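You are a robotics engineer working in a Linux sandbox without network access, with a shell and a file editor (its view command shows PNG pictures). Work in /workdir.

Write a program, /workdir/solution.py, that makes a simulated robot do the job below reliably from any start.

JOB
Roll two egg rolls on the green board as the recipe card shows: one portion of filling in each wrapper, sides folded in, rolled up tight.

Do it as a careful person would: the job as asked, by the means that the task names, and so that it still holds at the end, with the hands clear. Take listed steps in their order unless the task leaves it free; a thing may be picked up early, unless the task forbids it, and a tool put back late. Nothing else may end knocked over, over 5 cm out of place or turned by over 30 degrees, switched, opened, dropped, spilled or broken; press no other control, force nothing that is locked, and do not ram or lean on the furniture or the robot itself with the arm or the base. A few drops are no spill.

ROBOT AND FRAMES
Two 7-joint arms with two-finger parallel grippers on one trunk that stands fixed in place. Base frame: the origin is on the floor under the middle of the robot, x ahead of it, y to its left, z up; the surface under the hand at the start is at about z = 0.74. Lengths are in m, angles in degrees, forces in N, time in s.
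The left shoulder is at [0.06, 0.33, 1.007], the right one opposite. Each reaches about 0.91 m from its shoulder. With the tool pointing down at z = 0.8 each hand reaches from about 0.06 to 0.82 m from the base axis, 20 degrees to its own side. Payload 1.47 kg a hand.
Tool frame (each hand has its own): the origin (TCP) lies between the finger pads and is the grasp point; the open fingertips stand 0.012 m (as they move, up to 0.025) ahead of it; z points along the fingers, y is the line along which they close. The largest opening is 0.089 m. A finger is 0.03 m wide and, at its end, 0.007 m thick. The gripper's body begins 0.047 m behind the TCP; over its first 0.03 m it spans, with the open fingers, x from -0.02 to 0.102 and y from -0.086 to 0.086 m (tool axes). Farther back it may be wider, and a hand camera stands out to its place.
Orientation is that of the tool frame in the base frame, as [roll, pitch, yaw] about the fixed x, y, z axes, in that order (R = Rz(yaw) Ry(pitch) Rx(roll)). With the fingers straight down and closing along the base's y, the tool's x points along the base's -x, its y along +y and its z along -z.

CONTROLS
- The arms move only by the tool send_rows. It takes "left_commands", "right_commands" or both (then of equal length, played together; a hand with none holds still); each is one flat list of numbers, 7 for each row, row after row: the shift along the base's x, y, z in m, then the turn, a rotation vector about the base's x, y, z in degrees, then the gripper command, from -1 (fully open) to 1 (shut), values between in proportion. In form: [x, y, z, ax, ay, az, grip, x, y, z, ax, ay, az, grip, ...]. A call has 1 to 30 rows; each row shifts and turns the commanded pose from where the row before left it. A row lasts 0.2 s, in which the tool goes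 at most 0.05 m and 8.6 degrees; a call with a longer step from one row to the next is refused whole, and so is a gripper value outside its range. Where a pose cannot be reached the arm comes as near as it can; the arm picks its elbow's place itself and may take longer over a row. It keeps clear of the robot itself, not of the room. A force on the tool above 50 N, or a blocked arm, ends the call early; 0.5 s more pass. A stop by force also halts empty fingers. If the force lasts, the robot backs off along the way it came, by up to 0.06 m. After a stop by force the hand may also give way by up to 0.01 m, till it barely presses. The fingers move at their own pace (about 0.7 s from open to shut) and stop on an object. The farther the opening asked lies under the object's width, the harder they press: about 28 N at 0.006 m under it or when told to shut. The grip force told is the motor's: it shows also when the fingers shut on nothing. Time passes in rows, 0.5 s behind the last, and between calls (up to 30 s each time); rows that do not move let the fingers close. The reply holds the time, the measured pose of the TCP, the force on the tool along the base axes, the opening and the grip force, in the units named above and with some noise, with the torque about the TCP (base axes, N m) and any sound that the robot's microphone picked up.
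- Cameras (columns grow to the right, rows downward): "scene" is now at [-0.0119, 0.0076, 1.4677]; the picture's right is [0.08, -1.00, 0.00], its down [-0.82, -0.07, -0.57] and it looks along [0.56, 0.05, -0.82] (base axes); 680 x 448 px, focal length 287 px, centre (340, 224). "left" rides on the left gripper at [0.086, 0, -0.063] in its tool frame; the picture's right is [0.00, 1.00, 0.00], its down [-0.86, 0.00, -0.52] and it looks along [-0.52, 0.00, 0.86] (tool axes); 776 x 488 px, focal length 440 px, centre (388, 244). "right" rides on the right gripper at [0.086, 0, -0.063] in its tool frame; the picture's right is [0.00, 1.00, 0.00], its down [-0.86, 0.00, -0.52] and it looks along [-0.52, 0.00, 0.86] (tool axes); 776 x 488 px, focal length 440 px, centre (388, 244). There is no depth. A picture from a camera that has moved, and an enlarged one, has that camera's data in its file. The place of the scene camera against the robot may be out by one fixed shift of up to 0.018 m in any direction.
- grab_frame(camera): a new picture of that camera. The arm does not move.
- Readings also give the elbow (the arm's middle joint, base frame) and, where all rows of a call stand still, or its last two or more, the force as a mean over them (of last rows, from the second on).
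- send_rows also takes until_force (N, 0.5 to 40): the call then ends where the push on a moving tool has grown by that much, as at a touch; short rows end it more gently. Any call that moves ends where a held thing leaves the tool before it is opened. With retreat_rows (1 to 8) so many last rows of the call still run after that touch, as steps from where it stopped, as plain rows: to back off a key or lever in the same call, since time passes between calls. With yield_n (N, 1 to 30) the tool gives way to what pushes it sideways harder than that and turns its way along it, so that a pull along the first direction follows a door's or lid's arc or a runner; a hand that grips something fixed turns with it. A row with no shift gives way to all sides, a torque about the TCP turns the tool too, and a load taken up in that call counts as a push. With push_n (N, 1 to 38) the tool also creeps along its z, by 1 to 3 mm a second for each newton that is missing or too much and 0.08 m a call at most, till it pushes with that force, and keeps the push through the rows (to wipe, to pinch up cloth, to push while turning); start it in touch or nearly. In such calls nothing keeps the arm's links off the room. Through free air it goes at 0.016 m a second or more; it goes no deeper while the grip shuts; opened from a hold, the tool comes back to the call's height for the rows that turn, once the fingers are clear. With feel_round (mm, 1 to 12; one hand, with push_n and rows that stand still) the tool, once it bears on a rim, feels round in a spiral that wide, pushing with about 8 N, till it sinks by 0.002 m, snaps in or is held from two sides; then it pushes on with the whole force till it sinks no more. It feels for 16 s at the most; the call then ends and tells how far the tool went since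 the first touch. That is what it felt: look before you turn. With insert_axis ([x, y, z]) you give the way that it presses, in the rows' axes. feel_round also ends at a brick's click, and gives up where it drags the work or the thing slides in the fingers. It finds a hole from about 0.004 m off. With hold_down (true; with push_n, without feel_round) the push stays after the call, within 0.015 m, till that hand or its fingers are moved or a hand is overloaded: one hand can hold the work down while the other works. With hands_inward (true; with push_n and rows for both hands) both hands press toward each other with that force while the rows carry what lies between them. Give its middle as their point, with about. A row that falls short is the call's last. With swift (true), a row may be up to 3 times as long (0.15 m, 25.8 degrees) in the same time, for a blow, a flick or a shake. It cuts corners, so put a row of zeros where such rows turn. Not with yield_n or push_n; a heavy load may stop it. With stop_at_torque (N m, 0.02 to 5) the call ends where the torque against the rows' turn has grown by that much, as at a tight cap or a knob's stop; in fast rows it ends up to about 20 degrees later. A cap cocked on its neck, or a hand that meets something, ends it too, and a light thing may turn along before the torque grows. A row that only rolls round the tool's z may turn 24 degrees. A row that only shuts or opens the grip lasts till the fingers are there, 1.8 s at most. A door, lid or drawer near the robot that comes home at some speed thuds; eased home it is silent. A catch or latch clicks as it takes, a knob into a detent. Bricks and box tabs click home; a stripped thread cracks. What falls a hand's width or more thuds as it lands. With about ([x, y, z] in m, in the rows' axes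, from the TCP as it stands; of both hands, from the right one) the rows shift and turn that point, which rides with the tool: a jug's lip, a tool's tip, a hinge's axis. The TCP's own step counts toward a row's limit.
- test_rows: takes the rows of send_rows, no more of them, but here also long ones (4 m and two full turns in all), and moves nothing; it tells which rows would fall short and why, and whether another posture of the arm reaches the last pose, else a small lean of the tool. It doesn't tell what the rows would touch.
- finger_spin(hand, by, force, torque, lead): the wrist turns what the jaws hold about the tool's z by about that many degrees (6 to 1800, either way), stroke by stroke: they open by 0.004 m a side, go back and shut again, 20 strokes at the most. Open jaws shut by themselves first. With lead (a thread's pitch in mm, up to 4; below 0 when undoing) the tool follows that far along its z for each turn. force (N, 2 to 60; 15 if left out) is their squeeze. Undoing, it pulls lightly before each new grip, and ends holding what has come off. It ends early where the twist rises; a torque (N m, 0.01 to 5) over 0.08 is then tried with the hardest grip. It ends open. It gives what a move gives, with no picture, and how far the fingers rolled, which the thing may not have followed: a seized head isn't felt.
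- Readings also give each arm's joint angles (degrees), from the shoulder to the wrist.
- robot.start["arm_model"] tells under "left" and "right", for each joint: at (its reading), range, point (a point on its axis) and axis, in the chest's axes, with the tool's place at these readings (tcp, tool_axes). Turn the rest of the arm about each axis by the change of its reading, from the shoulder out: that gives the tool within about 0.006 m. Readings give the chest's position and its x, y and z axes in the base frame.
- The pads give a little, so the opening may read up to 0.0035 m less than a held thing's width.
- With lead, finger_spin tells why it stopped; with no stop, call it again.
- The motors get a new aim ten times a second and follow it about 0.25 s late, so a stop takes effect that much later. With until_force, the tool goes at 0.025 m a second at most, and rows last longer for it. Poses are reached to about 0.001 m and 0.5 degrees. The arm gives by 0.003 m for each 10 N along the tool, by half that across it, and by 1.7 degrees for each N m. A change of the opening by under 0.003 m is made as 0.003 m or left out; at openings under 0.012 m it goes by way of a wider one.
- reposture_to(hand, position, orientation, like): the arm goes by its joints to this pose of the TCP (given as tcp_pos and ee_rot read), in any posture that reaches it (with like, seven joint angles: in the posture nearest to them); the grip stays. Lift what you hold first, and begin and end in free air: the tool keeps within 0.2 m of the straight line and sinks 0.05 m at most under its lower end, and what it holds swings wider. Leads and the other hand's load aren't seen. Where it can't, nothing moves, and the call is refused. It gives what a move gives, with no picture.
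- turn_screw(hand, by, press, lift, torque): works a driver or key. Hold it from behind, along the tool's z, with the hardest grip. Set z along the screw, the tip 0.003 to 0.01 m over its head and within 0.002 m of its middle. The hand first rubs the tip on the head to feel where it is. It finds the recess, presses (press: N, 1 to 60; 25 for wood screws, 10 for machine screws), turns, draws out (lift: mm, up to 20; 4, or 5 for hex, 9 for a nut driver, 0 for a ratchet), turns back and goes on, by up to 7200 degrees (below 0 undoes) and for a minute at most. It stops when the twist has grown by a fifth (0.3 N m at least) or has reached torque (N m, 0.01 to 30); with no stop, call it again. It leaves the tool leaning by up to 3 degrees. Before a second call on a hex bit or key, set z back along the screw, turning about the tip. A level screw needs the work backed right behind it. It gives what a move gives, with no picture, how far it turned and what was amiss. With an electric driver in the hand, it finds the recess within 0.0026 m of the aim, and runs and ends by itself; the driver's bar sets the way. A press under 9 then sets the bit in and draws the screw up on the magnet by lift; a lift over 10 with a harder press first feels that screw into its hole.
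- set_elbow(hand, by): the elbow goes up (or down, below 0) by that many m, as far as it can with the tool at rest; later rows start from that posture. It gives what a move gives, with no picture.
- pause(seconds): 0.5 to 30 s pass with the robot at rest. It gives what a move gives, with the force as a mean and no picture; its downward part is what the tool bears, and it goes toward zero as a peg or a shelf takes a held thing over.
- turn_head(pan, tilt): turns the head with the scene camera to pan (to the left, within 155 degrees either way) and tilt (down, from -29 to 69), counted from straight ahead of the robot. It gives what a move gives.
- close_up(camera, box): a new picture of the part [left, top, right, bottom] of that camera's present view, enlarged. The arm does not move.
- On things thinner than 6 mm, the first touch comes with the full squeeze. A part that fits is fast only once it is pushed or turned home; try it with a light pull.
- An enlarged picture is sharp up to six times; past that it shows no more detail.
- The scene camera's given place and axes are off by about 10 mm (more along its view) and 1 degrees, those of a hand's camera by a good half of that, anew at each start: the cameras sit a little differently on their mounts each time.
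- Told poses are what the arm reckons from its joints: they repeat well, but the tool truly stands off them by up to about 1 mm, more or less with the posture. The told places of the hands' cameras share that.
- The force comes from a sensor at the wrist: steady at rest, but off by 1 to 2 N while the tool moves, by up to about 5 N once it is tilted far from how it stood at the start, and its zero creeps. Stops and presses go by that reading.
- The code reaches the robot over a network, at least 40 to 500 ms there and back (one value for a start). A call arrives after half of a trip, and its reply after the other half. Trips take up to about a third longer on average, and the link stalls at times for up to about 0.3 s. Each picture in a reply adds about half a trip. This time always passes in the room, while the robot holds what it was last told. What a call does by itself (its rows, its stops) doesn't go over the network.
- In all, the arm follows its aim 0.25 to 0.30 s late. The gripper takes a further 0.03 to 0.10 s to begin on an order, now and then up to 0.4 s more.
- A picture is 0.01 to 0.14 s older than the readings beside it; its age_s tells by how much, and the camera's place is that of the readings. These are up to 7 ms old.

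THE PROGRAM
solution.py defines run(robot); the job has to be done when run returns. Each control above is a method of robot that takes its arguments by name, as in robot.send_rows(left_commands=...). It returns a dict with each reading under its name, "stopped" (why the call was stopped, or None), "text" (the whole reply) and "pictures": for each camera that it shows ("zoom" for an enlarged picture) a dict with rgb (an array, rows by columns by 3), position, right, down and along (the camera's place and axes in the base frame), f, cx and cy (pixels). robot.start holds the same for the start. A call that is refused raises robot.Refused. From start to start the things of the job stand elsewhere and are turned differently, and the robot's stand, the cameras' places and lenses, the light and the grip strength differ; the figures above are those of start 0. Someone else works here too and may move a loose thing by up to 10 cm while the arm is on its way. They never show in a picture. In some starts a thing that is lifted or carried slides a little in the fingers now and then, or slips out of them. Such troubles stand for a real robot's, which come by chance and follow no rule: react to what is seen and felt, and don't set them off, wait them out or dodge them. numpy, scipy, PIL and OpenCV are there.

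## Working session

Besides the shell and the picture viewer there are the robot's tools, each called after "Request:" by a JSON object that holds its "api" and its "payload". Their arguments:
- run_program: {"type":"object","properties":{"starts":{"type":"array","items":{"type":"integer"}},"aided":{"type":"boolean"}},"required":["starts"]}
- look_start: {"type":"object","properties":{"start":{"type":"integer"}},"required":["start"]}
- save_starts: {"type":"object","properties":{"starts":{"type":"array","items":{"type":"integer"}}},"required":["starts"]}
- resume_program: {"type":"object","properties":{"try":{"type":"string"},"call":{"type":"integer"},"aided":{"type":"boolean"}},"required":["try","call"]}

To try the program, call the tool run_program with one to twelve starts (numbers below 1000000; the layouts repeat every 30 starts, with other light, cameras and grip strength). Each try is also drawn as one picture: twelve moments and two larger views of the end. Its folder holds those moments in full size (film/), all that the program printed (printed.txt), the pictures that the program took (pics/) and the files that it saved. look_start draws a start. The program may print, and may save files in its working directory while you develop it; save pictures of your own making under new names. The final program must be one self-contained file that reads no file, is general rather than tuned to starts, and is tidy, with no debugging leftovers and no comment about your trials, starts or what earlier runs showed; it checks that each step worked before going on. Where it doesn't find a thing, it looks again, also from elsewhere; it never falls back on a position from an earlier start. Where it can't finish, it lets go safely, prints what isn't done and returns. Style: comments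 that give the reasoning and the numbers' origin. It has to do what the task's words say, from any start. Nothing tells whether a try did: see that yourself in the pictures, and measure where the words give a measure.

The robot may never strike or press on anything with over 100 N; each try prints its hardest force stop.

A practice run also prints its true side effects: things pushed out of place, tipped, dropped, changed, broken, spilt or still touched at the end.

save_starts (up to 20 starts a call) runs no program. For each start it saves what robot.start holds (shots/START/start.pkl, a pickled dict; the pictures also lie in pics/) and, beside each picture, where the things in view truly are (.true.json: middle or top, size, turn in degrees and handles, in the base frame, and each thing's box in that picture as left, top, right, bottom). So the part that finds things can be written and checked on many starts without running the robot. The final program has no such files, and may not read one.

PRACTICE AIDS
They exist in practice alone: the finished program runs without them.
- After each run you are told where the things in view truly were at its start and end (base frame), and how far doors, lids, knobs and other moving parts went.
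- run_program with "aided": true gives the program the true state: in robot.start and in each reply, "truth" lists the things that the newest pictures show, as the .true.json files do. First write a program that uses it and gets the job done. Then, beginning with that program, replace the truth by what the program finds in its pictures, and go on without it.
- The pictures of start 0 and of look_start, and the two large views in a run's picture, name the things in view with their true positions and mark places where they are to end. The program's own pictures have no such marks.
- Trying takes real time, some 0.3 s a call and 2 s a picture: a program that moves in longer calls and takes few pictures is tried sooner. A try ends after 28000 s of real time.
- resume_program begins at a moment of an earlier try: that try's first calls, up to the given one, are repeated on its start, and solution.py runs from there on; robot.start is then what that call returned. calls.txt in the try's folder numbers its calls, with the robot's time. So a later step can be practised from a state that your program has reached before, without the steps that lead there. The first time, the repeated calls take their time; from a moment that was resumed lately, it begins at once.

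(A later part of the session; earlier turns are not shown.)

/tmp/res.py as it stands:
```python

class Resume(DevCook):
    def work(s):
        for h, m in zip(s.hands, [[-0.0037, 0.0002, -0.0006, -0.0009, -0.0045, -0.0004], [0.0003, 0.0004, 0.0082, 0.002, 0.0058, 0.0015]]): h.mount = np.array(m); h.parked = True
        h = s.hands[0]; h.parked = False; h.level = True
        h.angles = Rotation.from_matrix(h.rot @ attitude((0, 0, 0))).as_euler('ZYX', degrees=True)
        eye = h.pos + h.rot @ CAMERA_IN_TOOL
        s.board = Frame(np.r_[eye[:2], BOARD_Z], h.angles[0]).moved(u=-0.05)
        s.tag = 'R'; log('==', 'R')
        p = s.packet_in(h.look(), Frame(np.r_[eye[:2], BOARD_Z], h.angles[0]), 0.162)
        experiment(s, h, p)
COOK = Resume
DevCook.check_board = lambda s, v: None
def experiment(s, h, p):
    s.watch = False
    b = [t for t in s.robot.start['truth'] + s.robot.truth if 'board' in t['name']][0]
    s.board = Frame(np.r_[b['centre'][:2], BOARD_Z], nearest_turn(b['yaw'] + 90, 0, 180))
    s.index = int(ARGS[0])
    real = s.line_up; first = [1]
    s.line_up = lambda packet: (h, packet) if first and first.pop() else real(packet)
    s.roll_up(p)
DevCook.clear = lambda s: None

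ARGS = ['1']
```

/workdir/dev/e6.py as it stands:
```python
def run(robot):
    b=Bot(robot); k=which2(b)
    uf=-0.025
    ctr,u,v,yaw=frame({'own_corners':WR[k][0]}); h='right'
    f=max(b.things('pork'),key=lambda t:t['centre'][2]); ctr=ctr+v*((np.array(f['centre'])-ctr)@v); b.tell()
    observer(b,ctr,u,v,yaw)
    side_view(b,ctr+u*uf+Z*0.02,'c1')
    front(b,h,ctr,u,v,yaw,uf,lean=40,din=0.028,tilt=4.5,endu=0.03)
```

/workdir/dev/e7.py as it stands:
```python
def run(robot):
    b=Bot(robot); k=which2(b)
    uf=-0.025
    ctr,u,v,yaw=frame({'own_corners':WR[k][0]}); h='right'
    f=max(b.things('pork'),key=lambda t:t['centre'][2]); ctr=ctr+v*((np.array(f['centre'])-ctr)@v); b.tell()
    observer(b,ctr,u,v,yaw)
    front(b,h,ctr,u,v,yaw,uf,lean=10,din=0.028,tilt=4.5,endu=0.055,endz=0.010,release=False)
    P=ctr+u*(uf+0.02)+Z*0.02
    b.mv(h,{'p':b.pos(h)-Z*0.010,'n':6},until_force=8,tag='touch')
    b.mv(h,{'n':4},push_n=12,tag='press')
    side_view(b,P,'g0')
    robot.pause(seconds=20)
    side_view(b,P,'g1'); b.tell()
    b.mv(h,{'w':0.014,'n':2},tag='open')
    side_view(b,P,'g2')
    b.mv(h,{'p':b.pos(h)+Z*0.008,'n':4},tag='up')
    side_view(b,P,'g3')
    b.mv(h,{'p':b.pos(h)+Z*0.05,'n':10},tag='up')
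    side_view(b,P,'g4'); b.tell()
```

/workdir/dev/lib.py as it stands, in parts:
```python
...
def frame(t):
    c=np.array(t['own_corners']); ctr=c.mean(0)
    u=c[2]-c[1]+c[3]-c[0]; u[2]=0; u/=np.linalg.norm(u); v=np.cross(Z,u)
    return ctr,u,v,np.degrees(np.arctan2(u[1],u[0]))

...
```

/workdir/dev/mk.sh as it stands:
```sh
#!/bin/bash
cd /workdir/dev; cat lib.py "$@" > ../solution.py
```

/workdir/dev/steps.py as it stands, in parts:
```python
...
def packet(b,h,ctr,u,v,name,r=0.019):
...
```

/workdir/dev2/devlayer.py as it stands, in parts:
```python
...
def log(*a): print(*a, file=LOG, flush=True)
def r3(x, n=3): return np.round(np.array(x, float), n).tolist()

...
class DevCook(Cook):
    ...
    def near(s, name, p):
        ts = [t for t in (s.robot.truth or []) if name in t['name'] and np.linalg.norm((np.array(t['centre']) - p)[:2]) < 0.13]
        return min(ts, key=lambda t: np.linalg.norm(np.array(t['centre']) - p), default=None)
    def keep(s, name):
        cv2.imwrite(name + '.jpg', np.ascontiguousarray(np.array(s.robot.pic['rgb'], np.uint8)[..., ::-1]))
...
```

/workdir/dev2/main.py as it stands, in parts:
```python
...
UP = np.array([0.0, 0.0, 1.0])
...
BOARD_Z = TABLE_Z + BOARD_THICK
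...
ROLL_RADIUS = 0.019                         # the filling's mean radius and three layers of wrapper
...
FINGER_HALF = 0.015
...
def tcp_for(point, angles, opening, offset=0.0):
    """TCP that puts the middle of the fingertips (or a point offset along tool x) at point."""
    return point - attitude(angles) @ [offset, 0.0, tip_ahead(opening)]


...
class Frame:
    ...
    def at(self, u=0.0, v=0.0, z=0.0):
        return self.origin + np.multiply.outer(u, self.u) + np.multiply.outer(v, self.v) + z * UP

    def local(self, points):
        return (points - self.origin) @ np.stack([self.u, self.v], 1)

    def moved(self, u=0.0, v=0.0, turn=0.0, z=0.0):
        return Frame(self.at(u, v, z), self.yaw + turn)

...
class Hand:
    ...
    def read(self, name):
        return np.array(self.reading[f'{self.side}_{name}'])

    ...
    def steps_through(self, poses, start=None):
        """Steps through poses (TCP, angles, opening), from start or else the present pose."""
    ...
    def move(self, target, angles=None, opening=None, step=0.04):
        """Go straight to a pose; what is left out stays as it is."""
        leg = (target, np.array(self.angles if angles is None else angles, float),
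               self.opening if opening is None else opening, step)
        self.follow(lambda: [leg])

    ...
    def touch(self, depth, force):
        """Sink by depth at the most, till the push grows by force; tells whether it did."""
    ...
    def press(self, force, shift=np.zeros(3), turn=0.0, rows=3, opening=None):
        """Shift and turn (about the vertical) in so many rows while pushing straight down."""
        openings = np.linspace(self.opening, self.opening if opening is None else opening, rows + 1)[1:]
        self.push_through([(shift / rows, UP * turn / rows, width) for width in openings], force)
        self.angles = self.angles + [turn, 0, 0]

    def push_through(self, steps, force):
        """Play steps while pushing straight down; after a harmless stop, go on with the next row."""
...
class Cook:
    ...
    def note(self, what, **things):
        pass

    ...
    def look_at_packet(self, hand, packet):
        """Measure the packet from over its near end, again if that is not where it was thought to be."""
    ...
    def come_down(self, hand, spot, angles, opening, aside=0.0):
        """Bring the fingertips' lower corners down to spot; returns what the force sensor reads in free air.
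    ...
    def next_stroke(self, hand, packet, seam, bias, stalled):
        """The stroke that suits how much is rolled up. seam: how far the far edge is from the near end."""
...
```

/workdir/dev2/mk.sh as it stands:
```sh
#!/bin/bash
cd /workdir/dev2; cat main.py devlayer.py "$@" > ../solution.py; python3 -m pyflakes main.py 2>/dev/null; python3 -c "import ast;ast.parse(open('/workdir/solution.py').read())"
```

Request:
{"api": "resume_program", "payload": {"try": "106_start250", "call": 31, "aided": true}}

```text
start 250: the program ran to its end; ended at 246 s after 92 calls; force stops 0; side effects: none; picture: runs/109_start250/film.png
truly, at the start (base frame, m): square wrapper middle [0.398, 0.272, 0.753], its own corners [[0.299, 0.388, 0.753], [0.283, 0.173, 0.753], [0.497, 0.156, 0.753], [0.514, 0.371, 0.753]], 100% lying open; square wrapper middle [0.379, 0.023, 0.753], its own corners [[0.28, 0.138, 0.753], [0.263, -0.076, 0.753], [0.477, -0.093, 0.753], [0.494, 0.122, 0.753]], 100% lying open; pork filling portion middle [0.452, -0.261, 0.756], turned -84.0 degrees; pork filling portion middle [0.522, -0.254, 0.756], turned -84.0 degrees; square filling dish middle [0.487, -0.257, 0.746], turned -84.0 degrees; green rolling board middle [0.388, 0.147, 0.746], turned -94.0 degrees; recipe card middle [0.693, 0.191, 0.873], turned -86.0 degrees; mini egg roll middle [0.46, -0.51, 0.757], turned 0.0 degrees; mini egg roll middle [0.46, -0.562, 0.757], turned 0.0 degrees; mini egg roll middle [0.34, -0.51, 0.757], turned 0.0 degrees; mini egg roll middle [0.34, -0.562, 0.757], turned 0.0 degrees
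truly, at the end (base frame, m): square wrapper middle [0.398, 0.272, 0.753], its own corners [[0.299, 0.388, 0.753], [0.283, 0.173, 0.753], [0.497, 0.156, 0.753], [0.514, 0.371, 0.753]], 100% lying open; square wrapper middle [0.379, 0.023, 0.753], its own corners [[0.28, 0.138, 0.753], [0.263, -0.076, 0.753], [0.477, -0.093, 0.753], [0.494, 0.122, 0.753]], 100% lying open; pork filling portion middle [0.317, 0.279, 0.765], turned -93.0 degrees; pork filling portion middle [0.299, 0.027, 0.765], turned -96.0 degrees; mini egg roll middle [0.34, -0.51, 0.757], turned 0.0 degrees; mini egg roll middle [0.34, -0.562, 0.757], turned 0.0 degrees; mini egg roll middle [0.34, -0.614, 0.757], turned 0.0 degrees; mini egg roll middle [0.34, -0.666, 0.757], turned 0.0 degrees; small baking sheet middle [0.4, -0.588, 0.745], turned -90.0 degrees; mini egg roll middle [0.46, -0.51, 0.757], turned 0.0 degrees; mini egg roll middle [0.46, -0.562, 0.757], turned 0.0 degrees; mini egg roll middle [0.46, -0.614, 0.757], turned 0.0 degrees; mini egg roll middle [0.46, -0.666, 0.757], turned 0.0 degrees; rack leg middle [0.33, -0.8, 0.783], turned -90.0 degrees; rack leg middle [0.33, -0.84, 0.783], turned -90.0 degrees; leg block middle [0.33, -0.86, 0.75], turned -90.0 degrees
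```

```bash
cd /workdir/dev2; cut -c1-130 ../runs/109_start250/log.txt | sed -n '20,200p' | grep -vE 'n=(10|1[89]|2[0-9]) - ' | head -70
```

```text
   .27 t=122.6 r n=15 - p=[0.4805, -0.2398, 0.8549] F=[-0.3, -0.2, 0.4] w=0.0888 g=0.0  
filling #28 err [-0.0005, 0.0006] yawerr 0.8 tilt 1
   .29 t=124.0 r n=3 - p=[0.4806, -0.2495, 0.8045] F=[0.0, 0.1, 0.3] w=0.0481 g=0.1  
   .30 t=126.9 r n=17 U p=[0.4805, -0.25, 0.7867] F=[0.3, -0.1, 0.3] w=0.0481 g=0.0 stopped in row 12 (right hand): the force on t
   .31 t=127.7 r n=1 - p=[0.4808, -0.2502, 0.7891] F=[0.4, -0.4, 0.3] w=0.0481 g=0.1  
   .32 t=128.5 r n=1 - p=[0.4875, -0.25, 0.804] F=[-0.4, -0.1, -0.1] w=0.0481 g=0.0  
   .33 t=131.0 r n=17 U p=[0.4871, -0.2494, 0.7904] F=[0.1, 0.0, 0.6] w=0.0481 g=0.1 stopped in row 9 (right hand): the force on t
   .34 t=131.8 r n=1 - p=[0.4877, -0.2502, 0.7929] F=[0.0, -0.2, 0.2] w=0.0481 g=0.0  
   .35 t=132.6 r n=1 - p=[0.473, -0.2508, 0.8037] F=[0.4, -0.1, -0.2] w=0.0481 g=0.0  
   .36 t=136.1 r n=16 U p=[0.4731, -0.2508, 0.7796] F=[0.1, 0.3, 0.1] w=0.0481 g=0.0 stopped in row 15 (right hand): the force on 
   .37 t=136.9 r n=1 - p=[0.4737, -0.2509, 0.7815] F=[0.0, -0.3, 0.1] w=0.0481 g=0.0  
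   .38 t=138.3 r n=3 - p=[0.4734, -0.2508, 0.7815] F=[0.1, -0.2, 0.3] w=0.0328 g=0.0  
   .39 t=140.0 r n=5 U p=[0.4733, -0.2509, 0.7722] F=[0.4, -0.4, 0.5] w=0.0328 g=0.1  
   .40 t=141.3 r n=1 - p=[0.4734, -0.2509, 0.7722] F=[0.3, -0.4, 0.5] w=0.03 g=0.0  
   .41 t=142.3 r n=1 - p=[0.4734, -0.2509, 0.7722] F=[0.3, -0.6, 0.4] w=0.0349 g=0.2  
   .42 t=143.4 r n=1 - p=[0.4734, -0.2509, 0.7723] F=[0.1, -0.5, 0.6] w=0.0273 g=0.9  
grip #42 w 0.0273 g 0.9
   .44 t=153.4 r n=16 U p=[0.3171, 0.2782, 0.7822] F=[-0.1, -0.2, 0.1] w=0.0273 g=0.4  
   .45 t=155.2 r n=3 - p=[0.3172, 0.2784, 0.7822] F=[0.0, -0.3, 0.3] w=0.0451 g=0.1  
   .46 t=156.6 r n=4 - p=[0.3164, 0.2782, 0.8426] F=[0.1, 0.1, 0.2] w=0.0451 g=0.1  
sheet #49 miss 0.0005 z 0.7520 err [-0.0003, 0.0]
placed #49 err [-0.0027, -0.0005] yawerr -1.2 tilt 0 off [0.0018, 0.0011] skew 2.9
   .50 t=167.9 l n=9 - p=[0.3679, 0.0177, 0.9671] F=[0.2, -0.1, 0.3] w=0.0888 g=0.1  
sheet #51 miss 0.0005 z 0.7520 err [-0.0004, 0.0]
   .52 t=171.9 l n=16 - p=[0.2701, 0.5307, 1.0197] F=[0.3, -0.4, -0.1] w=0.0888 g=0.0  
   .53 t=175.6 r n=15 - p=[0.4816, -0.2496, 0.8545] F=[0.1, -0.1, 0.6] w=0.0888 g=0.0  
filling #54 err [0.0006, 0.0029] yawerr -2.5 tilt 1
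   .55 t=177.1 r n=4 - p=[0.5224, -0.2558, 0.8544] F=[-0.4, -0.1, 0.4] w=0.0888 g=0.1  
filling #56 err [-0.0005, 0.0033] yawerr -1.4 tilt 1
   .57 t=178.5 r n=3 - p=[0.5239, -0.2562, 0.8047] F=[0.4, -0.2, 0.4] w=0.0483 g=0.0  
   .58 t=182.5 r n=17 U p=[0.5241, -0.2566, 0.7725] F=[0.0, -0.3, 0.4] w=0.0483 g=0.1  
   .59 t=184.3 r n=3 - p=[0.5241, -0.2566, 0.7725] F=[-0.1, -0.1, 0.4] w=0.0336 g=0.0  
   .60 t=185.7 r n=1 - p=[0.5241, -0.2566, 0.7725] F=[-0.1, -0.1, 0.3] w=0.0304 g=0.2  
   .61 t=186.5 r n=1 - p=[0.5241, -0.2566, 0.7725] F=[-0.2, 0.0, 0.4] w=0.0357 g=0.0  
   .62 t=188.1 r n=1 - p=[0.5241, -0.2566, 0.7727] F=[-0.1, -0.2, 0.2] w=0.0273 g=0.0 stopped in row 1 (right hand): the held thin
grip #62 w 0.0273 g 0.0
   .63 t=189.1 r n=1 - p=[0.5241, -0.2566, 0.7727] F=[-0.1, -0.1, 0.2] w=0.0344 g=0.0  
   .64 t=190.1 r n=1 - p=[0.5241, -0.2566, 0.7728] F=[0.1, -0.3, 0.3] w=0.0265 g=0.0  
grip #64 w 0.0265 g 0.0
   .65 t=191.2 r n=1 - p=[0.5241, -0.2566, 0.7728] F=[-0.2, -0.3, 0.2] w=0.0332 g=0.0  
   .66 t=192.2 r n=1 - p=[0.5241, -0.2566, 0.7728] F=[-0.1, -0.3, 0.5] w=0.026 g=0.8  
grip #66 w 0.026 g 0.8
   .68 t=200.4 r n=16 U p=[0.2978, 0.03, 0.7818] F=[0.2, -0.1, -0.2] w=0.026 g=0.8  
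   .69 t=201.6 r n=3 - p=[0.2976, 0.03, 0.7821] F=[0.2, 0.0, 0.3] w=0.0447 g=0.0  
   .70 t=203.1 r n=4 - p=[0.2978, 0.0298, 0.843] F=[-0.1, -0.3, 0.0] w=0.0447 g=0.1  
   .72 t=211.7 l n=16 - p=[0.368, 0.0162, 0.9661] F=[0.0, 0.1, -0.5] w=0.0888 g=0.1  
sheet #73 miss 0.0006 z 0.7520 err [-0.0004, 0.0002]
placed #73 err [-0.002, -0.001] yawerr -1.4 tilt 0 off [0.0015, 0.005] skew 0.0
   .74 t=215.6 l n=15 - p=[0.3006, 0.0349, 0.8638] F=[-0.2, 0.4, -0.1] w=0.0888 g=0.1  
filling #75 err [-0.001, -0.002] yawerr -1.4 tilt 0
   .76 t=216.9 l n=3 - p=[0.2995, 0.035, 0.8136] F=[0.1, 0.1, -0.5] w=0.0483 g=0.0  
   .77 t=220.9 l n=17 U p=[0.299, 0.0347, 0.7811] F=[0.2, -0.2, 0.0] w=0.0483 g=0.0  
   .78 t=222.4 l n=3 - p=[0.2991, 0.0347, 0.7811] F=[0.0, -0.3, 0.0] w=0.0332 g=0.0  
   .79 t=223.7 l n=1 - p=[0.2991, 0.0347, 0.7811] F=[0.0, -0.2, 0.0] w=0.0304 g=0.1  
   .80 t=224.7 l n=1 - p=[0.2991, 0.0347, 0.7811] F=[0.0, -0.4, -0.2] w=0.0353 g=0.1  
   .81 t=225.8 l n=1 - p=[0.299, 0.0347, 0.781] F=[-0.1, -0.2, 0.0] w=0.0273 g=0.2  
grip #81 w 0.0273 g 0.2
   .82 t=226.8 l n=1 - p=[0.2991, 0.0347, 0.7811] F=[0.3, -0.4, 0.1] w=0.0344 g=0.0  
   .83 t=227.8 l n=1 - p=[0.299, 0.0347, 0.7811] F=[-0.1, -0.3, 0.2] w=0.0265 g=0.6  
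grip #83 w 0.0265 g 0.6
   .84 t=228.8 l n=1 - p=[0.299, 0.0347, 0.7811] F=[0.3, -0.2, -0.1] w=0.0336 g=0.1  
   .85 t=229.8 l n=1 - p=[0.299, 0.0347, 0.7812] F=[-0.2, -0.4, 0.2] w=0.026 g=1.1  
grip #85 w 0.026 g 1.1
   .86 t=231.5 l n=5 - p=[0.2983, 0.0291, 0.8133] F=[-0.6, -0.6, -0.8] w=0.026 g=0.8  
   .87 t=235.3 l n=16 U p=[0.2987, 0.0295, 0.7814] F=[-0.2, -0.1, -0.7] w=0.026 g=0.9  
   .88 t=236.7 l n=3 - p=[0.2987, 0.0295, 0.7815] F=[-0.2, -0.1, 0.0] w=0.0447 g=0.1  
   .89 t=237.9 l n=3 - p=[0.2985, 0.0294, 0.8415] F=[-0.1, -0.1, -0.3] w=0.0447 g=0.0  
   .90 t=241.9 l n=17 - p=[0.3685, 0.0159, 0.9665] F=[0.3, 0.0, -0.4] w=0.0888 g=0.1  
sheet #91 miss 0.0006 z 0.7520 err [-0.0005, -0.0001]
placed #91 err [-0.0015, -0.0004] yawerr -1.3 tilt 0 off [0.0025, -0.002] skew 0.0
```

```bash
cd /workdir/dev2; cp main.py main_v12.py; cat side.py | head -40; cat e7.py; cat e6.py | head -40; cat e8.py | head -30
```

```text
import sys,re,glob,numpy as np
for d in sorted(glob.glob('/workdir/runs/%s_*'%sys.argv[1]),key=lambda x:int(x.split('start')[1])):
    cur=[];hand='';out=''
    for l in open(d+'/log.txt'):
        if l.startswith('stroke'):
            m=re.search(r'F (\S+) (\S+) (\S+) .* side (\S+)',l); cur.append([float(x) for x in m.groups()]); continue
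        if l.startswith('free'): hand=l.split()[2][0]
        if l.startswith('=='): out+='\n'+d.split('start')[1]+l.strip()[3:]+' '
        if l.startswith('abort'): ab='!'
        if l.startswith('packet'):
            if cur:
                c=np.array(cur); out+='%s s%+d v%+.1f%s W%s | '%(hand,np.mean(c[:,3])*1000,c[:,1].mean(),ab,re.search(r' W 0.(\S+)',l)[1])
            cur=[];ab=''
    print(out,end='')
DevCook.check_board = lambda s, v: None
def experiment(s, h, p):
    s.watch = False
    real = s.come_down; first = [float(ARGS[0])]
    def once(hand, spot, angles, opening, aside=0.0):
        return real(hand, spot, angles, opening, first.pop() if first else aside)
    s.come_down = once
    p = s.lay_flaps(h, p)
    for _ in range(int(ARGS[1])):
        rolled, _ = s.next_stroke(h, p, p.length, 0, False)
        p.frame, p.length = p.frame.moved(u=rolled / 2), p.length - rolled / 2
        p = s.look_at_packet(h, p)
DevCook.clear = lambda s: None
DevCook.check_board = lambda s, v: None
def experiment(s, h, p):
    s.watch = True
    for a in ARGS:
        k, *v = a.split(','); log('PARAMS', a)
        kw = {x.split('=')[0]: float(x.split('=')[1]) for x in v}
        if k == 'K':
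            p = s.lay_flaps(h, p); continue
        f = p.frame.moved(u=p.core + kw.pop('bias', 0))
        d = dict(F=dict(top=0.036, lead=-0.002, advance=0.065, n0=8, n1=15, pace=0.002),
                 S=dict(top=0.048, lead=0, advance=0.069, n0=12, n1=14, pace=0.0025),
                 T=dict(top=0.048, lead=-0.002, advance=np.clip(p.length - p.core + 0.001, 0.01, 0.069), n0=10, n1=14, pace=0.005))[k]
        global OF; OF = kw.pop('o', 0.065), kw.pop('f', 12)
        d.update(kw); d['noses'] = d.pop('n0'), d.pop('n1')
        rolled, _ = s.stroke(h, f, **d)
        p.frame, p.length = p.frame.moved(u=rolled / 2), p.length - rolled / 2
        p = s.look_at_packet(h, p)
DevCook.clear = lambda s: None
DevCook.check_board = lambda s, v: None
def probe(s, hand, packet, force, noses, lead, opening, advance=0.024, pace=0.003, R=ROLL_RADIUS, back=True):
    core = packet.frame.moved(u=packet.core); top = 0.048
    def pose(rolled):
        nose = np.radians(np.interp(rolled, np.linspace(0, advance, len(noses)), noses))
        angles = np.array([core.yaw, np.degrees(nose) - 90, 0])
        turned = np.arcsin(lead / R) + rolled / R
        contact = min(turned, nose)
        unwound = R * (turned - contact)
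        tip = core.at(rolled + R * np.sin(contact) + unwound * np.cos(nose), 0, top + R * (np.cos(contact) - 1) - unwound * np.sin(nose))
        return tcp_for(tip, angles, opening, -FINGER_HALF), angles, opening
    poses = [pose(r) for r in np.linspace(0, advance, int(round(advance / pace)) + 1)]
    steps = hand.steps_through(poses[1:], poses[0])
    log('VARIANT', force, noses, lead, opening)
    free = s.come_down(hand, core.at(lead, 0, top), poses[0][1], opening)
    hand.touch(hand.height - 0.021, 2.5)
    hand.press(force + free[2], rows=2)
    s.watch = False
    s.note('stroke', hand=hand, frame=core, height=hand.height)
    s.watch = True
    part = 4 if pace < 0.006 else 99
    for k in range(0, len(steps), part):
        hand.push_through(steps[k:k + part], force + free[2])
        s.note('stroke', hand=hand, frame=core, height=hand.height)
    s.watch = False
    if back:
        hand.push_through([(-a, -b, c) for a, b, c in steps[::-1]], force + free[2])
        hand.angles = poses[0][1]
    else:
        hand.angles = poses[-1][1]
```

```bash
cd /workdir/dev2; cat > e11.py <<'EOF'
DevCook.check_board = lambda s, v: None
def flip(s, hand, packet, top=0.036, lead=-0.002, advance=0.065, n0=8, n1=15, pace=0.002, force=12, o0=0.065, o1=None, part=10, R=ROLL_RADIUS, bias=0.0, watch=0, dip=0.0, f1=None, k0=0.0, k1=0.065):
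    core = packet.frame.moved(u=packet.core + bias); part = int(part)
    o1 = o0 if o1 is None else o1; f1 = force if f1 is None else f1
    def pose(rolled):
        nose = np.radians(np.interp(rolled, [0, advance], (n0, n1)))
        opening = np.interp(rolled, [k0, k1], (o0, o1))
        angles = np.array([core.yaw, np.degrees(nose) - 90, 0])
        turned = np.arcsin(lead / R) + rolled / R
        contact = min(turned, nose)
        unwound = R * (turned - contact)
        tip = core.at(rolled + R * np.sin(contact) + unwound * np.cos(nose), 0, top + R * (np.cos(contact) - 1) - unwound * np.sin(nose) + dip * np.sin(min(turned, np.pi)) ** 2)
        return tcp_for(tip, angles, opening, -FINGER_HALF), angles, opening
    poses = [pose(r) for r in np.linspace(0, advance, int(advance / pace) + 2)]
    steps = hand.steps_through(poses[1:], poses[0])
    free = s.come_down(hand, core.at(lead, 0, top), poses[0][1], o0)
    hand.touch(hand.height - 0.021, 2.5)
    hand.press(force + free[2], rows=2)
    def see(k):
        F = hand.read('contact_force') - free
        out = 'k %2d z %.4f F %.1f %.1f' % (k, hand.height, F @ core.u, F[2])
        if watch:
            s.robot.grab_frame(camera=hand.side); s.keep('W%02d' % k)
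            t = s.near('pork', hand.pos); w = s.near('wrapper', core.at(0.08))
            if t: out += ' | core %.3f z %.3f tilt %s' % (core.local(np.array(t['centre']))[0], t['centre'][2] - BOARD_Z, t['tilt'])
            if t and w: out += ' ears %s far %.3f' % (r3([[*(core.local(np.array(c)) - core.local(np.array(t['centre']))), c[2] - t['centre'][2]] for c in w['own_corners'][:2]]), core.local(np.array(w['own_corners'])[2:].mean(0))[0])
        log(out)
    see(0)
    for k in range(0, len(steps), part):
        hand.push_through(steps[k:k + part], np.interp(k, [0, len(steps)], (force, f1)) + free[2]); see(min(k + part, len(steps)))
    hand.angles = poses[-1][1]
    hand.move(hand.pos + 0.016 * UP, step=0.002)
    return advance
def experiment(s, h, p):
    s.watch = False; log('PARAMS', ARGS)
    rolled = flip(s, h, p, **{x.split('=')[0]: float(x.split('=')[1]) for x in ARGS})
    p.frame, p.length = p.frame.moved(u=rolled / 2), p.length - rolled / 2
    p = s.look_at_packet(h, p)
DevCook.clear = lambda s: None
EOF
cat > q9.sh <<'EOF'
#!/bin/bash
cd /workdir; d=$(ls -d runs/*_start* | sort | tail -1); echo $d $(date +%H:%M); grep -v '^   \.' $d/log.txt | grep -vE '^free|^==' | sed -E 's/^packet #[0-9]+ (R..) at [^L]*/\1 /; s/ tail \S+//; s/\| far.*ears/ears/' | cut -c1-170; cat $d/printed.txt
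EOF
chmod +x q9.sh; python3 r.py 106 272 L03 e11.py watch=1 part=4
```

```text
try 106_start272 call 223
```

Request:
{"api": "resume_program", "payload": {"try": "106_start272", "call": 223, "aided": true}}

```text
start 272: the program ran to its end; ended at 446 s after 28 calls; force stops 0; side effects: none; picture: runs/110_start272/film.png
truly, at the start (base frame, m): square wrapper middle [0.566, 0.341, 0.753], its own corners [[0.456, 0.447, 0.753], [0.46, 0.232, 0.753], [0.675, 0.236, 0.753], [0.671, 0.451, 0.753]], 100% lying open; square wrapper middle [0.571, 0.091, 0.753], its own corners [[0.461, 0.197, 0.753], [0.465, -0.018, 0.753], [0.68, -0.014, 0.753], [0.676, 0.201, 0.753]], 100% lying open; pork filling portion middle [0.496, -0.155, 0.756], turned -91.0 degrees; pork filling portion middle [0.566, -0.156, 0.756], turned -91.0 degrees; green rolling board middle [0.568, 0.216, 0.746], turned -89.0 degrees; mini egg roll middle [0.49, -0.566, 0.757], turned 0.0 degrees; rack leg middle [0.48, -0.7, 0.783], turned -90.0 degrees; mini egg roll middle [0.49, -0.514, 0.757], turned 0.0 degrees; mini egg roll middle [0.49, -0.462, 0.757], turned 0.0 degrees; rack leg middle [0.48, -0.74, 0.783], turned -90.0 degrees; mini egg roll middle [0.49, -0.41, 0.757], turned 0.0 degrees; small baking sheet middle [0.55, -0.488, 0.745], turned -90.0 degrees; mini egg roll middle [0.61, -0.566, 0.757], turned 0.0 degrees; mini egg roll middle [0.61, -0.514, 0.757], turned 0.0 degrees; leg block middle [0.48, -0.76, 0.75], turned -90.0 degrees; mini egg roll middle [0.61, -0.462, 0.757], turned 0.0 degrees
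truly, at the end (base frame, m): square wrapper middle [0.543, 0.293, 0.759], its own corners [[0.51, 0.329, 0.763], [0.558, 0.241, 0.767], [0.623, 0.34, 0.755], [0.623, 0.338, 0.756]], 40% lying open; square wrapper middle [0.658, 0.037, 0.77], its own corners [[0.68, 0.06, 0.762], [0.674, 0.0, 0.766], [0.663, 0.043, 0.753], [0.662, 0.049, 0.753]], 14% lying open; pork filling portion middle [0.511, 0.274, 0.77], turned -57.0 degrees; green rolling board middle [0.568, 0.216, 0.746], turned -89.0 degrees; mini egg roll middle [0.49, -0.514, 0.757], turned 0.0 degrees; mini egg roll middle [0.49, -0.566, 0.757], turned 0.0 degrees; mini egg roll middle [0.49, -0.462, 0.757], turned 0.0 degrees; mini egg roll middle [0.49, -0.41, 0.757], turned 0.0 degrees; recipe card middle [0.86, 0.279, 0.873], turned -95.0 degrees; small baking sheet middle [0.55, -0.488, 0.745], turned -90.0 degrees; mini egg roll middle [0.61, -0.514, 0.757], turned 0.0 degrees; mini egg roll middle [0.61, -0.566, 0.757], turned 0.0 degrees; square filling dish middle [0.531, -0.155, 0.746], turned -91.0 degrees; mini egg roll middle [0.61, -0.462, 0.757], turned 0.0 degrees; mini egg roll middle [0.61, -0.41, 0.757], turned 0.0 degrees
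```

```bash
cd /workdir/dev2; ./q9.sh; cat > wv.py <<'EOF'
import glob,cv2,numpy as np,sys
d=sorted(glob.glob('/workdir/runs/*_start*'))[-1]
T=[cv2.imread(f)[110:400,190:590] for f in sorted(glob.glob(d+'/W*.jpg'))]
T=[cv2.resize(t,(320,232)) for t in T]
while len(T)%4: T.append(T[0]*0)
cv2.imwrite('/tmp/m.png',np.vstack([np.hstack(T[i:i+4]) for i in range(0,len(T),4)]))
EOF
python3 wv.py
```

```text
runs/110_start272 13:25
R01 L 0.210 W 0.106 pink [0.015, 0.039] n922 | core [0.027, -0.0] skew 0 tilt 6 ears [[-0.025, 0.028, 0.033], [-0.025, -0.027, 0.037]]
PARAMS ['watch=1', 'part=4']
k  0 z 0.0247 F -2.9 10.4 | core 0.000 z 0.013 tilt 5 ears [[-0.027, 0.028, 0.019], [-0.027, -0.027, 0.019]] far 0.183
k  4 z 0.0253 F -2.3 11.1 | core 0.009 z 0.014 tilt 34 ears [[-0.018, 0.029, 0.023], [-0.016, -0.027, 0.026]] far 0.185
k  8 z 0.0261 F -1.2 13.6 | core 0.017 z 0.015 tilt 56 ears [[-0.01, 0.029, 0.023], [-0.006, -0.03, 0.028]] far 0.186
k 12 z 0.0258 F -1.5 12.7 | core 0.024 z 0.016 tilt 80 ears [[0.002, 0.029, 0.023], [0.006, -0.027, 0.025]] far 0.186
k 16 z 0.0242 F -1.4 10.4 | core 0.031 z 0.017 tilt 103 ears [[0.016, 0.03, 0.02], [0.02, -0.026, 0.019]] far 0.187
k 20 z 0.0246 F -1.2 13.1 | core 0.038 z 0.018 tilt 129 ears [[0.034, 0.03, 0.016], [0.036, -0.045, 0.003]] far 0.187
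k 24 z 0.0193 F 1.4 5.2 | core 0.044 z 0.018 tilt 169 ears [[0.037, 0.043, -0.011], [0.029, -0.044, 0.002]] far 0.185
k 28 z 0.0148 F -1.2 11.7 | core 0.052 z 0.017 tilt 169 ears [[0.033, 0.043, -0.011], [0.028, -0.045, -0.008]] far 0.185
k 32 z 0.0135 F -0.9 4.1 | core 0.060 z 0.018 tilt 155 ears [[0.029, 0.042, -0.012], [0.022, -0.051, -0.009]] far 0.187
k 33 z 0.0133 F -3.9 11.3 | core 0.062 z 0.017 tilt 152 ears [[0.027, 0.042, -0.011], [0.021, -0.051, -0.009]] far 0.187
R02 L 0.158 W 0.124 | core [0.03, -0.001] skew 1 tilt 170 ears [[0.028, 0.047, 0.011], [0.022, -0.053, 0.015]]
```

View /tmp/m.png

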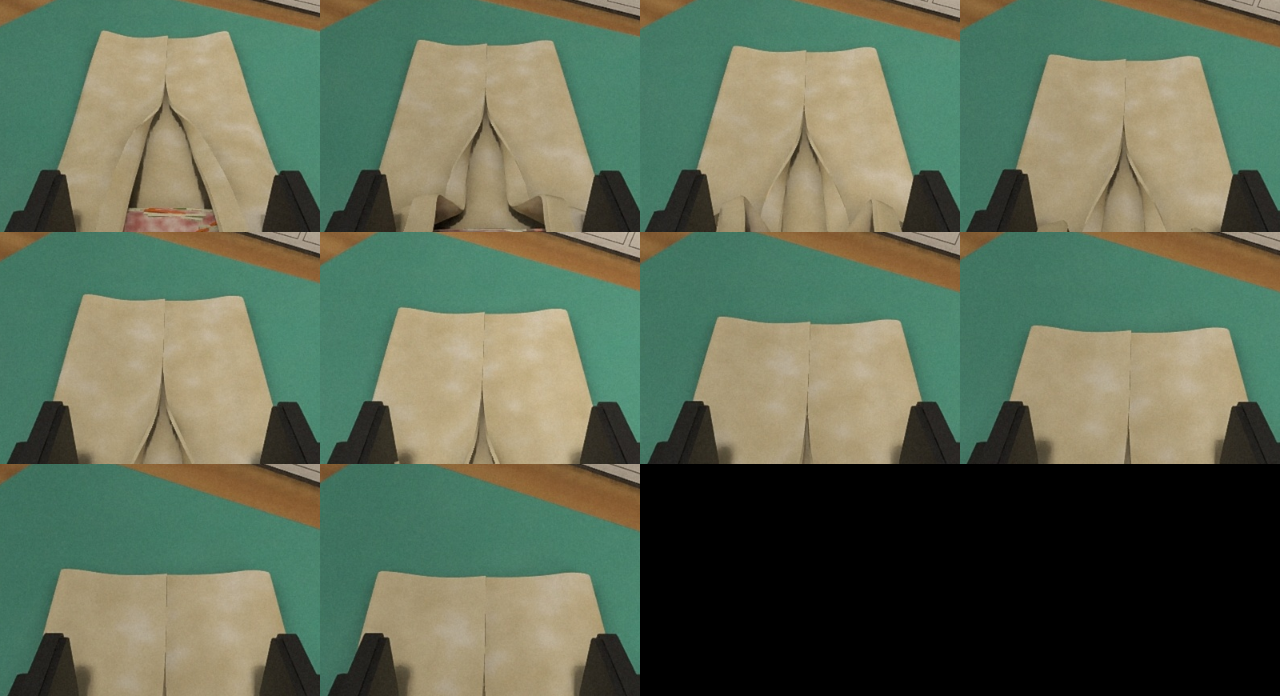

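```bash
cd /workdir/dev2; python3 - <<'EOF'
s=open('e11.py').read()
s=s.replace("""    rolled = flip(s, h, p, **{x.split('=')[0]: float(x.split('=')[1]) for x in ARGS})
""","""    kw = {x.split('=')[0]: float(x.split('=')[1]) for x in ARGS}
    if 'crease' in kw:
        free = s.come_down(h, p.frame.at(p.core - kw.pop('cb', 0.017), 0, 0.028), (p.frame.yaw, -70, 0), kw.pop('crease'))
        h.touch(0.02, 4)
        h.press(kw.pop('cf', 14) + free[2], rows=10)
        s.note('tuck', height=h.height, force=h.read('contact_force') - free)
        h.move(h.pos + 0.03 * UP - 0.01 * p.frame.u, step=0.004)
        p = s.look_at_packet(h, p)
    rolled = flip(s, h, p, **kw)
""")
open('e11.py','w').write(s)
EOF
python3 r.py 106 272 L03 e11.py crease=0.085; grep -h -B1 -A0 'tuck' ../runs/106_start{271,249,246,273,223}/log.txt ../runs/099_start245/log.txt | grep tuck
```

```text
try 106_start272 call 223
tuck #118 height=0.0033562584854329724 force=[-2.1  1.7  8.8]
tuck #209 height=0.003137585534326748 force=[-0.7  0.2  3.8]
tuck #121 height=0.0032601655339250524 force=[-3.2 -2.6 13.7]
tuck #213 height=0.0024441123353975414 force=[-1.3 -1.3  8.6]
tuck #116 height=0.0030873007349231374 force=[-2.1  0.9  5.3]
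tuck #209 height=0.0029830811187852024 force=[-1.8 -1.9  9.6]
tuck #121 height=0.0032296422317655837 force=[-1.8  1.2  6.4]
tuck #211 height=0.0036310897009561582 force=[-1.6 -0.4  5.7]
tuck #132 height=0.0032298188693280494 force=[-1.7  1.5  9.3]
tuck #223 height=0.0030629021835364423 force=[-1.5 -3.4 11.1]
tuck #119 height=0.0033310897009560803 force=[-1.6  0.9  7.9]
tuck #211 height=0.002804471713896084 force=[-1.6 -0.9  8.5]
```

Request:
{"api": "resume_program", "payload": {"try": "106_start272", "call": 223, "aided": true}}

```text
start 272: the program ran to its end; ended at 459 s after 23 calls; force stops 0; side effects: none; picture: runs/111_start272/film.png
truly, at the start (base frame, m): square wrapper middle [0.566, 0.341, 0.753], its own corners [[0.456, 0.447, 0.753], [0.46, 0.232, 0.753], [0.675, 0.236, 0.753], [0.671, 0.451, 0.753]], 100% lying open; square wrapper middle [0.571, 0.091, 0.753], its own corners [[0.461, 0.197, 0.753], [0.465, -0.018, 0.753], [0.68, -0.014, 0.753], [0.676, 0.201, 0.753]], 100% lying open; pork filling portion middle [0.496, -0.155, 0.756], turned -91.0 degrees; pork filling portion middle [0.566, -0.156, 0.756], turned -91.0 degrees; green rolling board middle [0.568, 0.216, 0.746], turned -89.0 degrees; mini egg roll middle [0.49, -0.566, 0.757], turned 0.0 degrees; rack leg middle [0.48, -0.7, 0.783], turned -90.0 degrees; mini egg roll middle [0.49, -0.514, 0.757], turned 0.0 degrees; mini egg roll middle [0.49, -0.462, 0.757], turned 0.0 degrees; rack leg middle [0.48, -0.74, 0.783], turned -90.0 degrees; mini egg roll middle [0.49, -0.41, 0.757], turned 0.0 degrees; small baking sheet middle [0.55, -0.488, 0.745], turned -90.0 degrees; mini egg roll middle [0.61, -0.566, 0.757], turned 0.0 degrees; mini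 egg roll middle [0.61, -0.514, 0.757], turned 0.0 degrees; leg block middle [0.48, -0.76, 0.75], turned -90.0 degrees; mini egg roll middle [0.61, -0.462, 0.757], turned 0.0 degrees
truly, at the end (base frame, m): square wrapper middle [0.544, 0.294, 0.759], its own corners [[0.51, 0.338, 0.766], [0.549, 0.254, 0.77], [0.619, 0.342, 0.755], [0.623, 0.339, 0.757]], 39% lying open; square wrapper middle [0.658, 0.037, 0.77], its own corners [[0.68, 0.06, 0.762], [0.674, 0.0, 0.766], [0.663, 0.043, 0.753], [0.662, 0.049, 0.753]], 14% lying open; green rolling board middle [0.568, 0.216, 0.746], turned -89.0 degrees; mini egg roll middle [0.49, -0.514, 0.757], turned 0.0 degrees; mini egg roll middle [0.49, -0.566, 0.757], turned 0.0 degrees; mini egg roll middle [0.49, -0.462, 0.757], turned 0.0 degrees; mini egg roll middle [0.49, -0.41, 0.757], turned 0.0 degrees; recipe card middle [0.86, 0.279, 0.873], turned -95.0 degrees; small baking sheet middle [0.55, -0.488, 0.745], turned -90.0 degrees; mini egg roll middle [0.61, -0.514, 0.757], turned 0.0 degrees; mini egg roll middle [0.61, -0.566, 0.757], turned 0.0 degrees; mini egg roll middle [0.61, -0.462, 0.757], turned 0.0 degrees; square filling dish middle [0.531, -0.155, 0.746], turned -91.0 degrees; mini egg roll middle [0.61, -0.41, 0.757], turned 0.0 degrees
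```

```bash
cd /workdir/dev2; ./q9.sh; python3 r.py 106 272 L03 e11.py o0=0.072 o1=0.054
```

```text
runs/111_start272 13:28
R01 L 0.210 W 0.106 pink [0.015, 0.039] n923 | core [0.027, -0.001] skew 0 tilt 6 ears [[-0.025, 0.028, 0.033], [-0.025, -0.027, 0.037]]
PARAMS ['crease=0.085']
tuck #6 height=0.0022308964302286682 force=[-1.6  1.2 14.9]
R02 L 0.210 W 0.108 pink [0.018, 0.04] n1303 | core [0.03, -0.001] skew 1 tilt 1 ears [[-0.028, 0.037, 0.037], [-0.027, -0.035, 0.034]]
k  0 z 0.0247 F -1.9 10.6
k 10 z 0.0263 F -3.1 12.6
k 20 z 0.0198 F -1.2 9.8
k 30 z 0.0157 F -0.4 11.7
k 33 z 0.0147 F -0.4 11.1
R03 L 0.155 W 0.124 | far [0.156, -0.001] top 0.034 open 0.39
try 106_start272 call 223
```

Request:
{"api": "resume_program", "payload": {"try": "106_start272", "call": 223, "aided": true}}

```text
start 272: the program ran to its end; ended at 444 s after 15 calls; force stops 0; side effects: none; picture: runs/112_start272/film.png
truly, at the start (base frame, m): square wrapper middle [0.566, 0.341, 0.753], its own corners [[0.456, 0.447, 0.753], [0.46, 0.232, 0.753], [0.675, 0.236, 0.753], [0.671, 0.451, 0.753]], 100% lying open; square wrapper middle [0.571, 0.091, 0.753], its own corners [[0.461, 0.197, 0.753], [0.465, -0.018, 0.753], [0.68, -0.014, 0.753], [0.676, 0.201, 0.753]], 100% lying open; pork filling portion middle [0.496, -0.155, 0.756], turned -91.0 degrees; pork filling portion middle [0.566, -0.156, 0.756], turned -91.0 degrees; green rolling board middle [0.568, 0.216, 0.746], turned -89.0 degrees; mini egg roll middle [0.49, -0.566, 0.757], turned 0.0 degrees; rack leg middle [0.48, -0.7, 0.783], turned -90.0 degrees; mini egg roll middle [0.49, -0.514, 0.757], turned 0.0 degrees; mini egg roll middle [0.49, -0.462, 0.757], turned 0.0 degrees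; rack leg middle [0.48, -0.74, 0.783], turned -90.0 degrees; mini egg roll middle [0.49, -0.41, 0.757], turned 0.0 degrees; small baking sheet middle [0.55, -0.488, 0.745], turned -90.0 degrees; mini egg roll middle [0.61, -0.566, 0.757], turned 0.0 degrees; mini egg roll middle [0.61, -0.514, 0.757], turned 0.0 degrees; leg block middle [0.48, -0.76, 0.75], turned -90.0 degrees; mini egg roll middle [0.61, -0.462, 0.757], turned 0.0 degrees
truly, at the end (base frame, m): square wrapper middle [0.543, 0.294, 0.759], its own corners [[0.515, 0.318, 0.759], [0.563, 0.243, 0.76], [0.622, 0.342, 0.755], [0.622, 0.34, 0.756]], 40% lying open; square wrapper middle [0.658, 0.037, 0.77], its own corners [[0.68, 0.06, 0.762], [0.674, 0.0, 0.766], [0.663, 0.043, 0.753], [0.662, 0.049, 0.753]], 14% lying open; green rolling board middle [0.568, 0.216, 0.746], turned -89.0 degrees; mini egg roll middle [0.49, -0.514, 0.757], turned 0.0 degrees; mini egg roll middle [0.49, -0.566, 0.757], turned 0.0 degrees; mini egg roll middle [0.49, -0.462, 0.757], turned 0.0 degrees; mini egg roll middle [0.49, -0.41, 0.757], turned 0.0 degrees; recipe card middle [0.86, 0.279, 0.873], turned -95.0 degrees; small baking sheet middle [0.55, -0.488, 0.745], turned -90.0 degrees; mini egg roll middle [0.61, -0.514, 0.757], turned 0.0 degrees; mini egg roll middle [0.61, -0.566, 0.757], turned 0.0 degrees; square filling dish middle [0.531, -0.155, 0.746], turned -91.0 degrees; mini egg roll middle [0.61, -0.462, 0.757], turned 0.0 degrees; mini egg roll middle [0.61, -0.41, 0.757], turned 0.0 degrees
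```

```bash
cd /workdir/dev2; ./q9.sh; python3 r.py 106 272 L03 e11.py
```

```text
runs/112_start272 13:30
R01 L 0.210 W 0.106 pink [0.015, 0.039] n923 | core [0.027, -0.001] skew 0 tilt 6 ears [[-0.025, 0.028, 0.033], [-0.025, -0.027, 0.037]]
PARAMS ['o0=0.072', 'o1=0.054']
k  0 z 0.0241 F -3.8 12.6
k 10 z 0.0265 F -0.3 10.3
k 20 z 0.0223 F -2.8 14.5
k 30 z 0.0154 F -3.1 12.7
k 33 z 0.0161 F -5.3 15.0
R02 L 0.159 W 0.118 | far [0.16, 0.003] top 0.040 open 0.4
try 106_start272 call 223
```

Request:
{"api": "resume_program", "payload": {"try": "106_start272", "call": 223, "aided": true}}

```text
start 272: the program ran to its end; ended at 443 s after 14 calls; force stops 0; side effects: none; picture: runs/113_start272/film.png
truly, at the start (base frame, m): square wrapper middle [0.566, 0.341, 0.753], its own corners [[0.456, 0.447, 0.753], [0.46, 0.232, 0.753], [0.675, 0.236, 0.753], [0.671, 0.451, 0.753]], 100% lying open; square wrapper middle [0.571, 0.091, 0.753], its own corners [[0.461, 0.197, 0.753], [0.465, -0.018, 0.753], [0.68, -0.014, 0.753], [0.676, 0.201, 0.753]], 100% lying open; pork filling portion middle [0.496, -0.155, 0.756], turned -91.0 degrees; pork filling portion middle [0.566, -0.156, 0.756], turned -91.0 degrees; green rolling board middle [0.568, 0.216, 0.746], turned -89.0 degrees; mini egg roll middle [0.49, -0.566, 0.757], turned 0.0 degrees; rack leg middle [0.48, -0.7, 0.783], turned -90.0 degrees; mini egg roll middle [0.49, -0.514, 0.757], turned 0.0 degrees; mini egg roll middle [0.49, -0.462, 0.757], turned 0.0 degrees; rack leg middle [0.48, -0.74, 0.783], turned -90.0 degrees; mini egg roll middle [0.49, -0.41, 0.757], turned 0.0 degrees; small baking sheet middle [0.55, -0.488, 0.745], turned -90.0 degrees; mini egg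 roll middle [0.61, -0.566, 0.757], turned 0.0 degrees; mini egg roll middle [0.61, -0.514, 0.757], turned 0.0 degrees; leg block middle [0.48, -0.76, 0.75], turned -90.0 degrees; mini egg roll middle [0.61, -0.462, 0.757], turned 0.0 degrees
truly, at the end (base frame, m): square wrapper middle [0.543, 0.294, 0.759], its own corners [[0.508, 0.331, 0.764], [0.563, 0.232, 0.755], [0.623, 0.342, 0.755], [0.622, 0.34, 0.756]], 41% lying open; square wrapper middle [0.658, 0.037, 0.77], its own corners [[0.68, 0.06, 0.762], [0.674, 0.0, 0.766], [0.663, 0.043, 0.753], [0.662, 0.049, 0.753]], 14% lying open; pork filling portion middle [0.512, 0.274, 0.771], turned -56.0 degrees; green rolling board middle [0.568, 0.216, 0.746], turned -89.0 degrees; mini egg roll middle [0.49, -0.514, 0.757], turned 0.0 degrees; mini egg roll middle [0.49, -0.566, 0.757], turned 0.0 degrees; mini egg roll middle [0.49, -0.462, 0.757], turned 0.0 degrees; mini egg roll middle [0.49, -0.41, 0.757], turned 0.0 degrees; recipe card middle [0.86, 0.279, 0.873], turned -95.0 degrees; small baking sheet middle [0.55, -0.488, 0.745], turned -90.0 degrees; mini egg roll middle [0.61, -0.514, 0.757], turned 0.0 degrees; mini egg roll middle [0.61, -0.566, 0.757], turned 0.0 degrees; square filling dish middle [0.531, -0.155, 0.746], turned -91.0 degrees; mini egg roll middle [0.61, -0.462, 0.757], turned 0.0 degrees; mini egg roll middle [0.61, -0.41, 0.757], turned 0.0 degrees
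```

```bash
cd /workdir/dev2; ./q9.sh
```

```text
runs/113_start272 13:32
R01 L 0.210 W 0.106 pink [0.015, 0.039] n923 | core [0.027, -0.001] skew 0 tilt 6 ears [[-0.025, 0.028, 0.033], [-0.025, -0.027, 0.037]]
PARAMS []
k  0 z 0.0246 F -3.7 13.7
k 10 z 0.0256 F -0.7 9.5
k 20 z 0.0200 F -0.5 5.9
k 30 z 0.0153 F -4.7 14.5
k 33 z 0.0166 F -3.3 14.4
R02 L 0.159 W 0.126 | core [0.032, 0.0] skew 3 tilt 148 ears [[0.026, 0.051, 0.012], [0.022, -0.062, 0.003]]
```

```bash
cd /workdir/dev2; python3 - <<'EOF'
s=open('e11.py').read()
s=s.replace("""    p = s.look_at_packet(h, p)
DevCook.clear""","""    p = s.look_at_packet(h, p)
    def ears():
        w = s.near('wrapper', p.frame.at(p.length / 2))
        log('EARS', r3([[*p.frame.local(np.array(c)), c[2] - BOARD_Z] for c in w['own_corners'][:2]]), 'top %.3f' % (w['top_z'] - BOARD_Z))
    ears()
    s.note = lambda what, **k: None if what in ('stroke', 'free') else DevCook.note(s, what, **k)
    for _ in range(2):
        rolled, _ = s.next_stroke(h, p, p.length, 0, False)
        p.frame, p.length = p.frame.moved(u=rolled / 2), p.length - rolled / 2
        p = s.look_at_packet(h, p); ears()
DevCook.clear""")
open('e11.py','w').write(s)
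EOF
sed -i "s/| cut -c1-170/| grep -v '^R01' | sed -E 's\/ ears .*\/\/' | cut -c1-170/" q9.sh; python3 r.py 106 272 L03 e11.py o0=0.072 o1=0.048
```

```text
try 106_start272 call 223
```

Request:
{"api": "resume_program", "payload": {"try": "106_start272", "call": 223, "aided": true}}

```text
start 272: the program ran to its end; ended at 486 s after 40 calls; force stops 0; side effects: none; picture: runs/114_start272/film.png
truly, at the start (base frame, m): square wrapper middle [0.566, 0.341, 0.753], its own corners [[0.456, 0.447, 0.753], [0.46, 0.232, 0.753], [0.675, 0.236, 0.753], [0.671, 0.451, 0.753]], 100% lying open; square wrapper middle [0.571, 0.091, 0.753], its own corners [[0.461, 0.197, 0.753], [0.465, -0.018, 0.753], [0.68, -0.014, 0.753], [0.676, 0.201, 0.753]], 100% lying open; pork filling portion middle [0.496, -0.155, 0.756], turned -91.0 degrees; pork filling portion middle [0.566, -0.156, 0.756], turned -91.0 degrees; green rolling board middle [0.568, 0.216, 0.746], turned -89.0 degrees; mini egg roll middle [0.49, -0.566, 0.757], turned 0.0 degrees; rack leg middle [0.48, -0.7, 0.783], turned -90.0 degrees; mini egg roll middle [0.49, -0.514, 0.757], turned 0.0 degrees; mini egg roll middle [0.49, -0.462, 0.757], turned 0.0 degrees; rack leg middle [0.48, -0.74, 0.783], turned -90.0 degrees; mini egg roll middle [0.49, -0.41, 0.757], turned 0.0 degrees; small baking sheet middle [0.55, -0.488, 0.745], turned -90.0 degrees; mini egg roll middle [0.61, -0.566, 0.757], turned 0.0 degrees; mini egg roll middle [0.61, -0.514, 0.757], turned 0.0 degrees; leg block middle [0.48, -0.76, 0.75], turned -90.0 degrees; mini egg roll middle [0.61, -0.462, 0.757], turned 0.0 degrees
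truly, at the end (base frame, m): square wrapper middle [0.608, 0.332, 0.77], its own corners [[0.61, 0.355, 0.775], [0.648, 0.297, 0.779], [0.625, 0.343, 0.755], [0.625, 0.344, 0.756]], 13% lying open; square wrapper middle [0.658, 0.037, 0.77], its own corners [[0.68, 0.06, 0.762], [0.674, 0.0, 0.766], [0.663, 0.043, 0.753], [0.662, 0.049, 0.753]], 14% lying open; green rolling board middle [0.568, 0.216, 0.746], turned -89.0 degrees; recipe card middle [0.86, 0.279, 0.873], turned -95.0 degrees; mini egg roll middle [0.49, -0.514, 0.757], turned 0.0 degrees; mini egg roll middle [0.49, -0.566, 0.757], turned 0.0 degrees; mini egg roll middle [0.49, -0.462, 0.757], turned 0.0 degrees; mini egg roll middle [0.49, -0.41, 0.757], turned 0.0 degrees; small baking sheet middle [0.55, -0.488, 0.745], turned -90.0 degrees; mini egg roll middle [0.61, -0.514, 0.757], turned 0.0 degrees; mini egg roll middle [0.61, -0.566, 0.757], turned 0.0 degrees; mini egg roll middle [0.61, -0.462, 0.757], turned 0.0 degrees; mini egg roll middle [0.61, -0.41, 0.757], turned 0.0 degrees
```

```bash
cd /workdir/dev2; ./q9.sh; python3 r.py 106 272 L03 e11.py o0=0.054
```

```text
runs/114_start272 13:37
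PARAMS ['o0=0.072', 'o1=0.048']
k  0 z 0.0241 F -3.6 12.2
k 10 z 0.0255 F -0.3 12.2
k 20 z 0.0211 F -0.0 9.8
k 30 z 0.0150 F -3.2 10.8
k 33 z 0.0155 F -3.8 14.5
R02 L 0.161 W 0.122 | core [0.03, 0.0] skew 3 tilt 160
EARS [[0.06, 0.026, 0.01], [0.057, -0.045, 0.007]] top 0.038
R03 L 0.107 W 0.119 | far [0.109, 0.0] top 0.041 open 0.27
EARS [[0.007, 0.022, 0.011], [0.011, -0.05, 0.011]] top 0.041
R04 L 0.054 W 0.127 | far [0.046, 0.001] top 0.040 open 0.13
EARS [[0.039, 0.019, 0.023], [0.041, -0.051, 0.027]] top 0.040
try 106_start272 call 223
```

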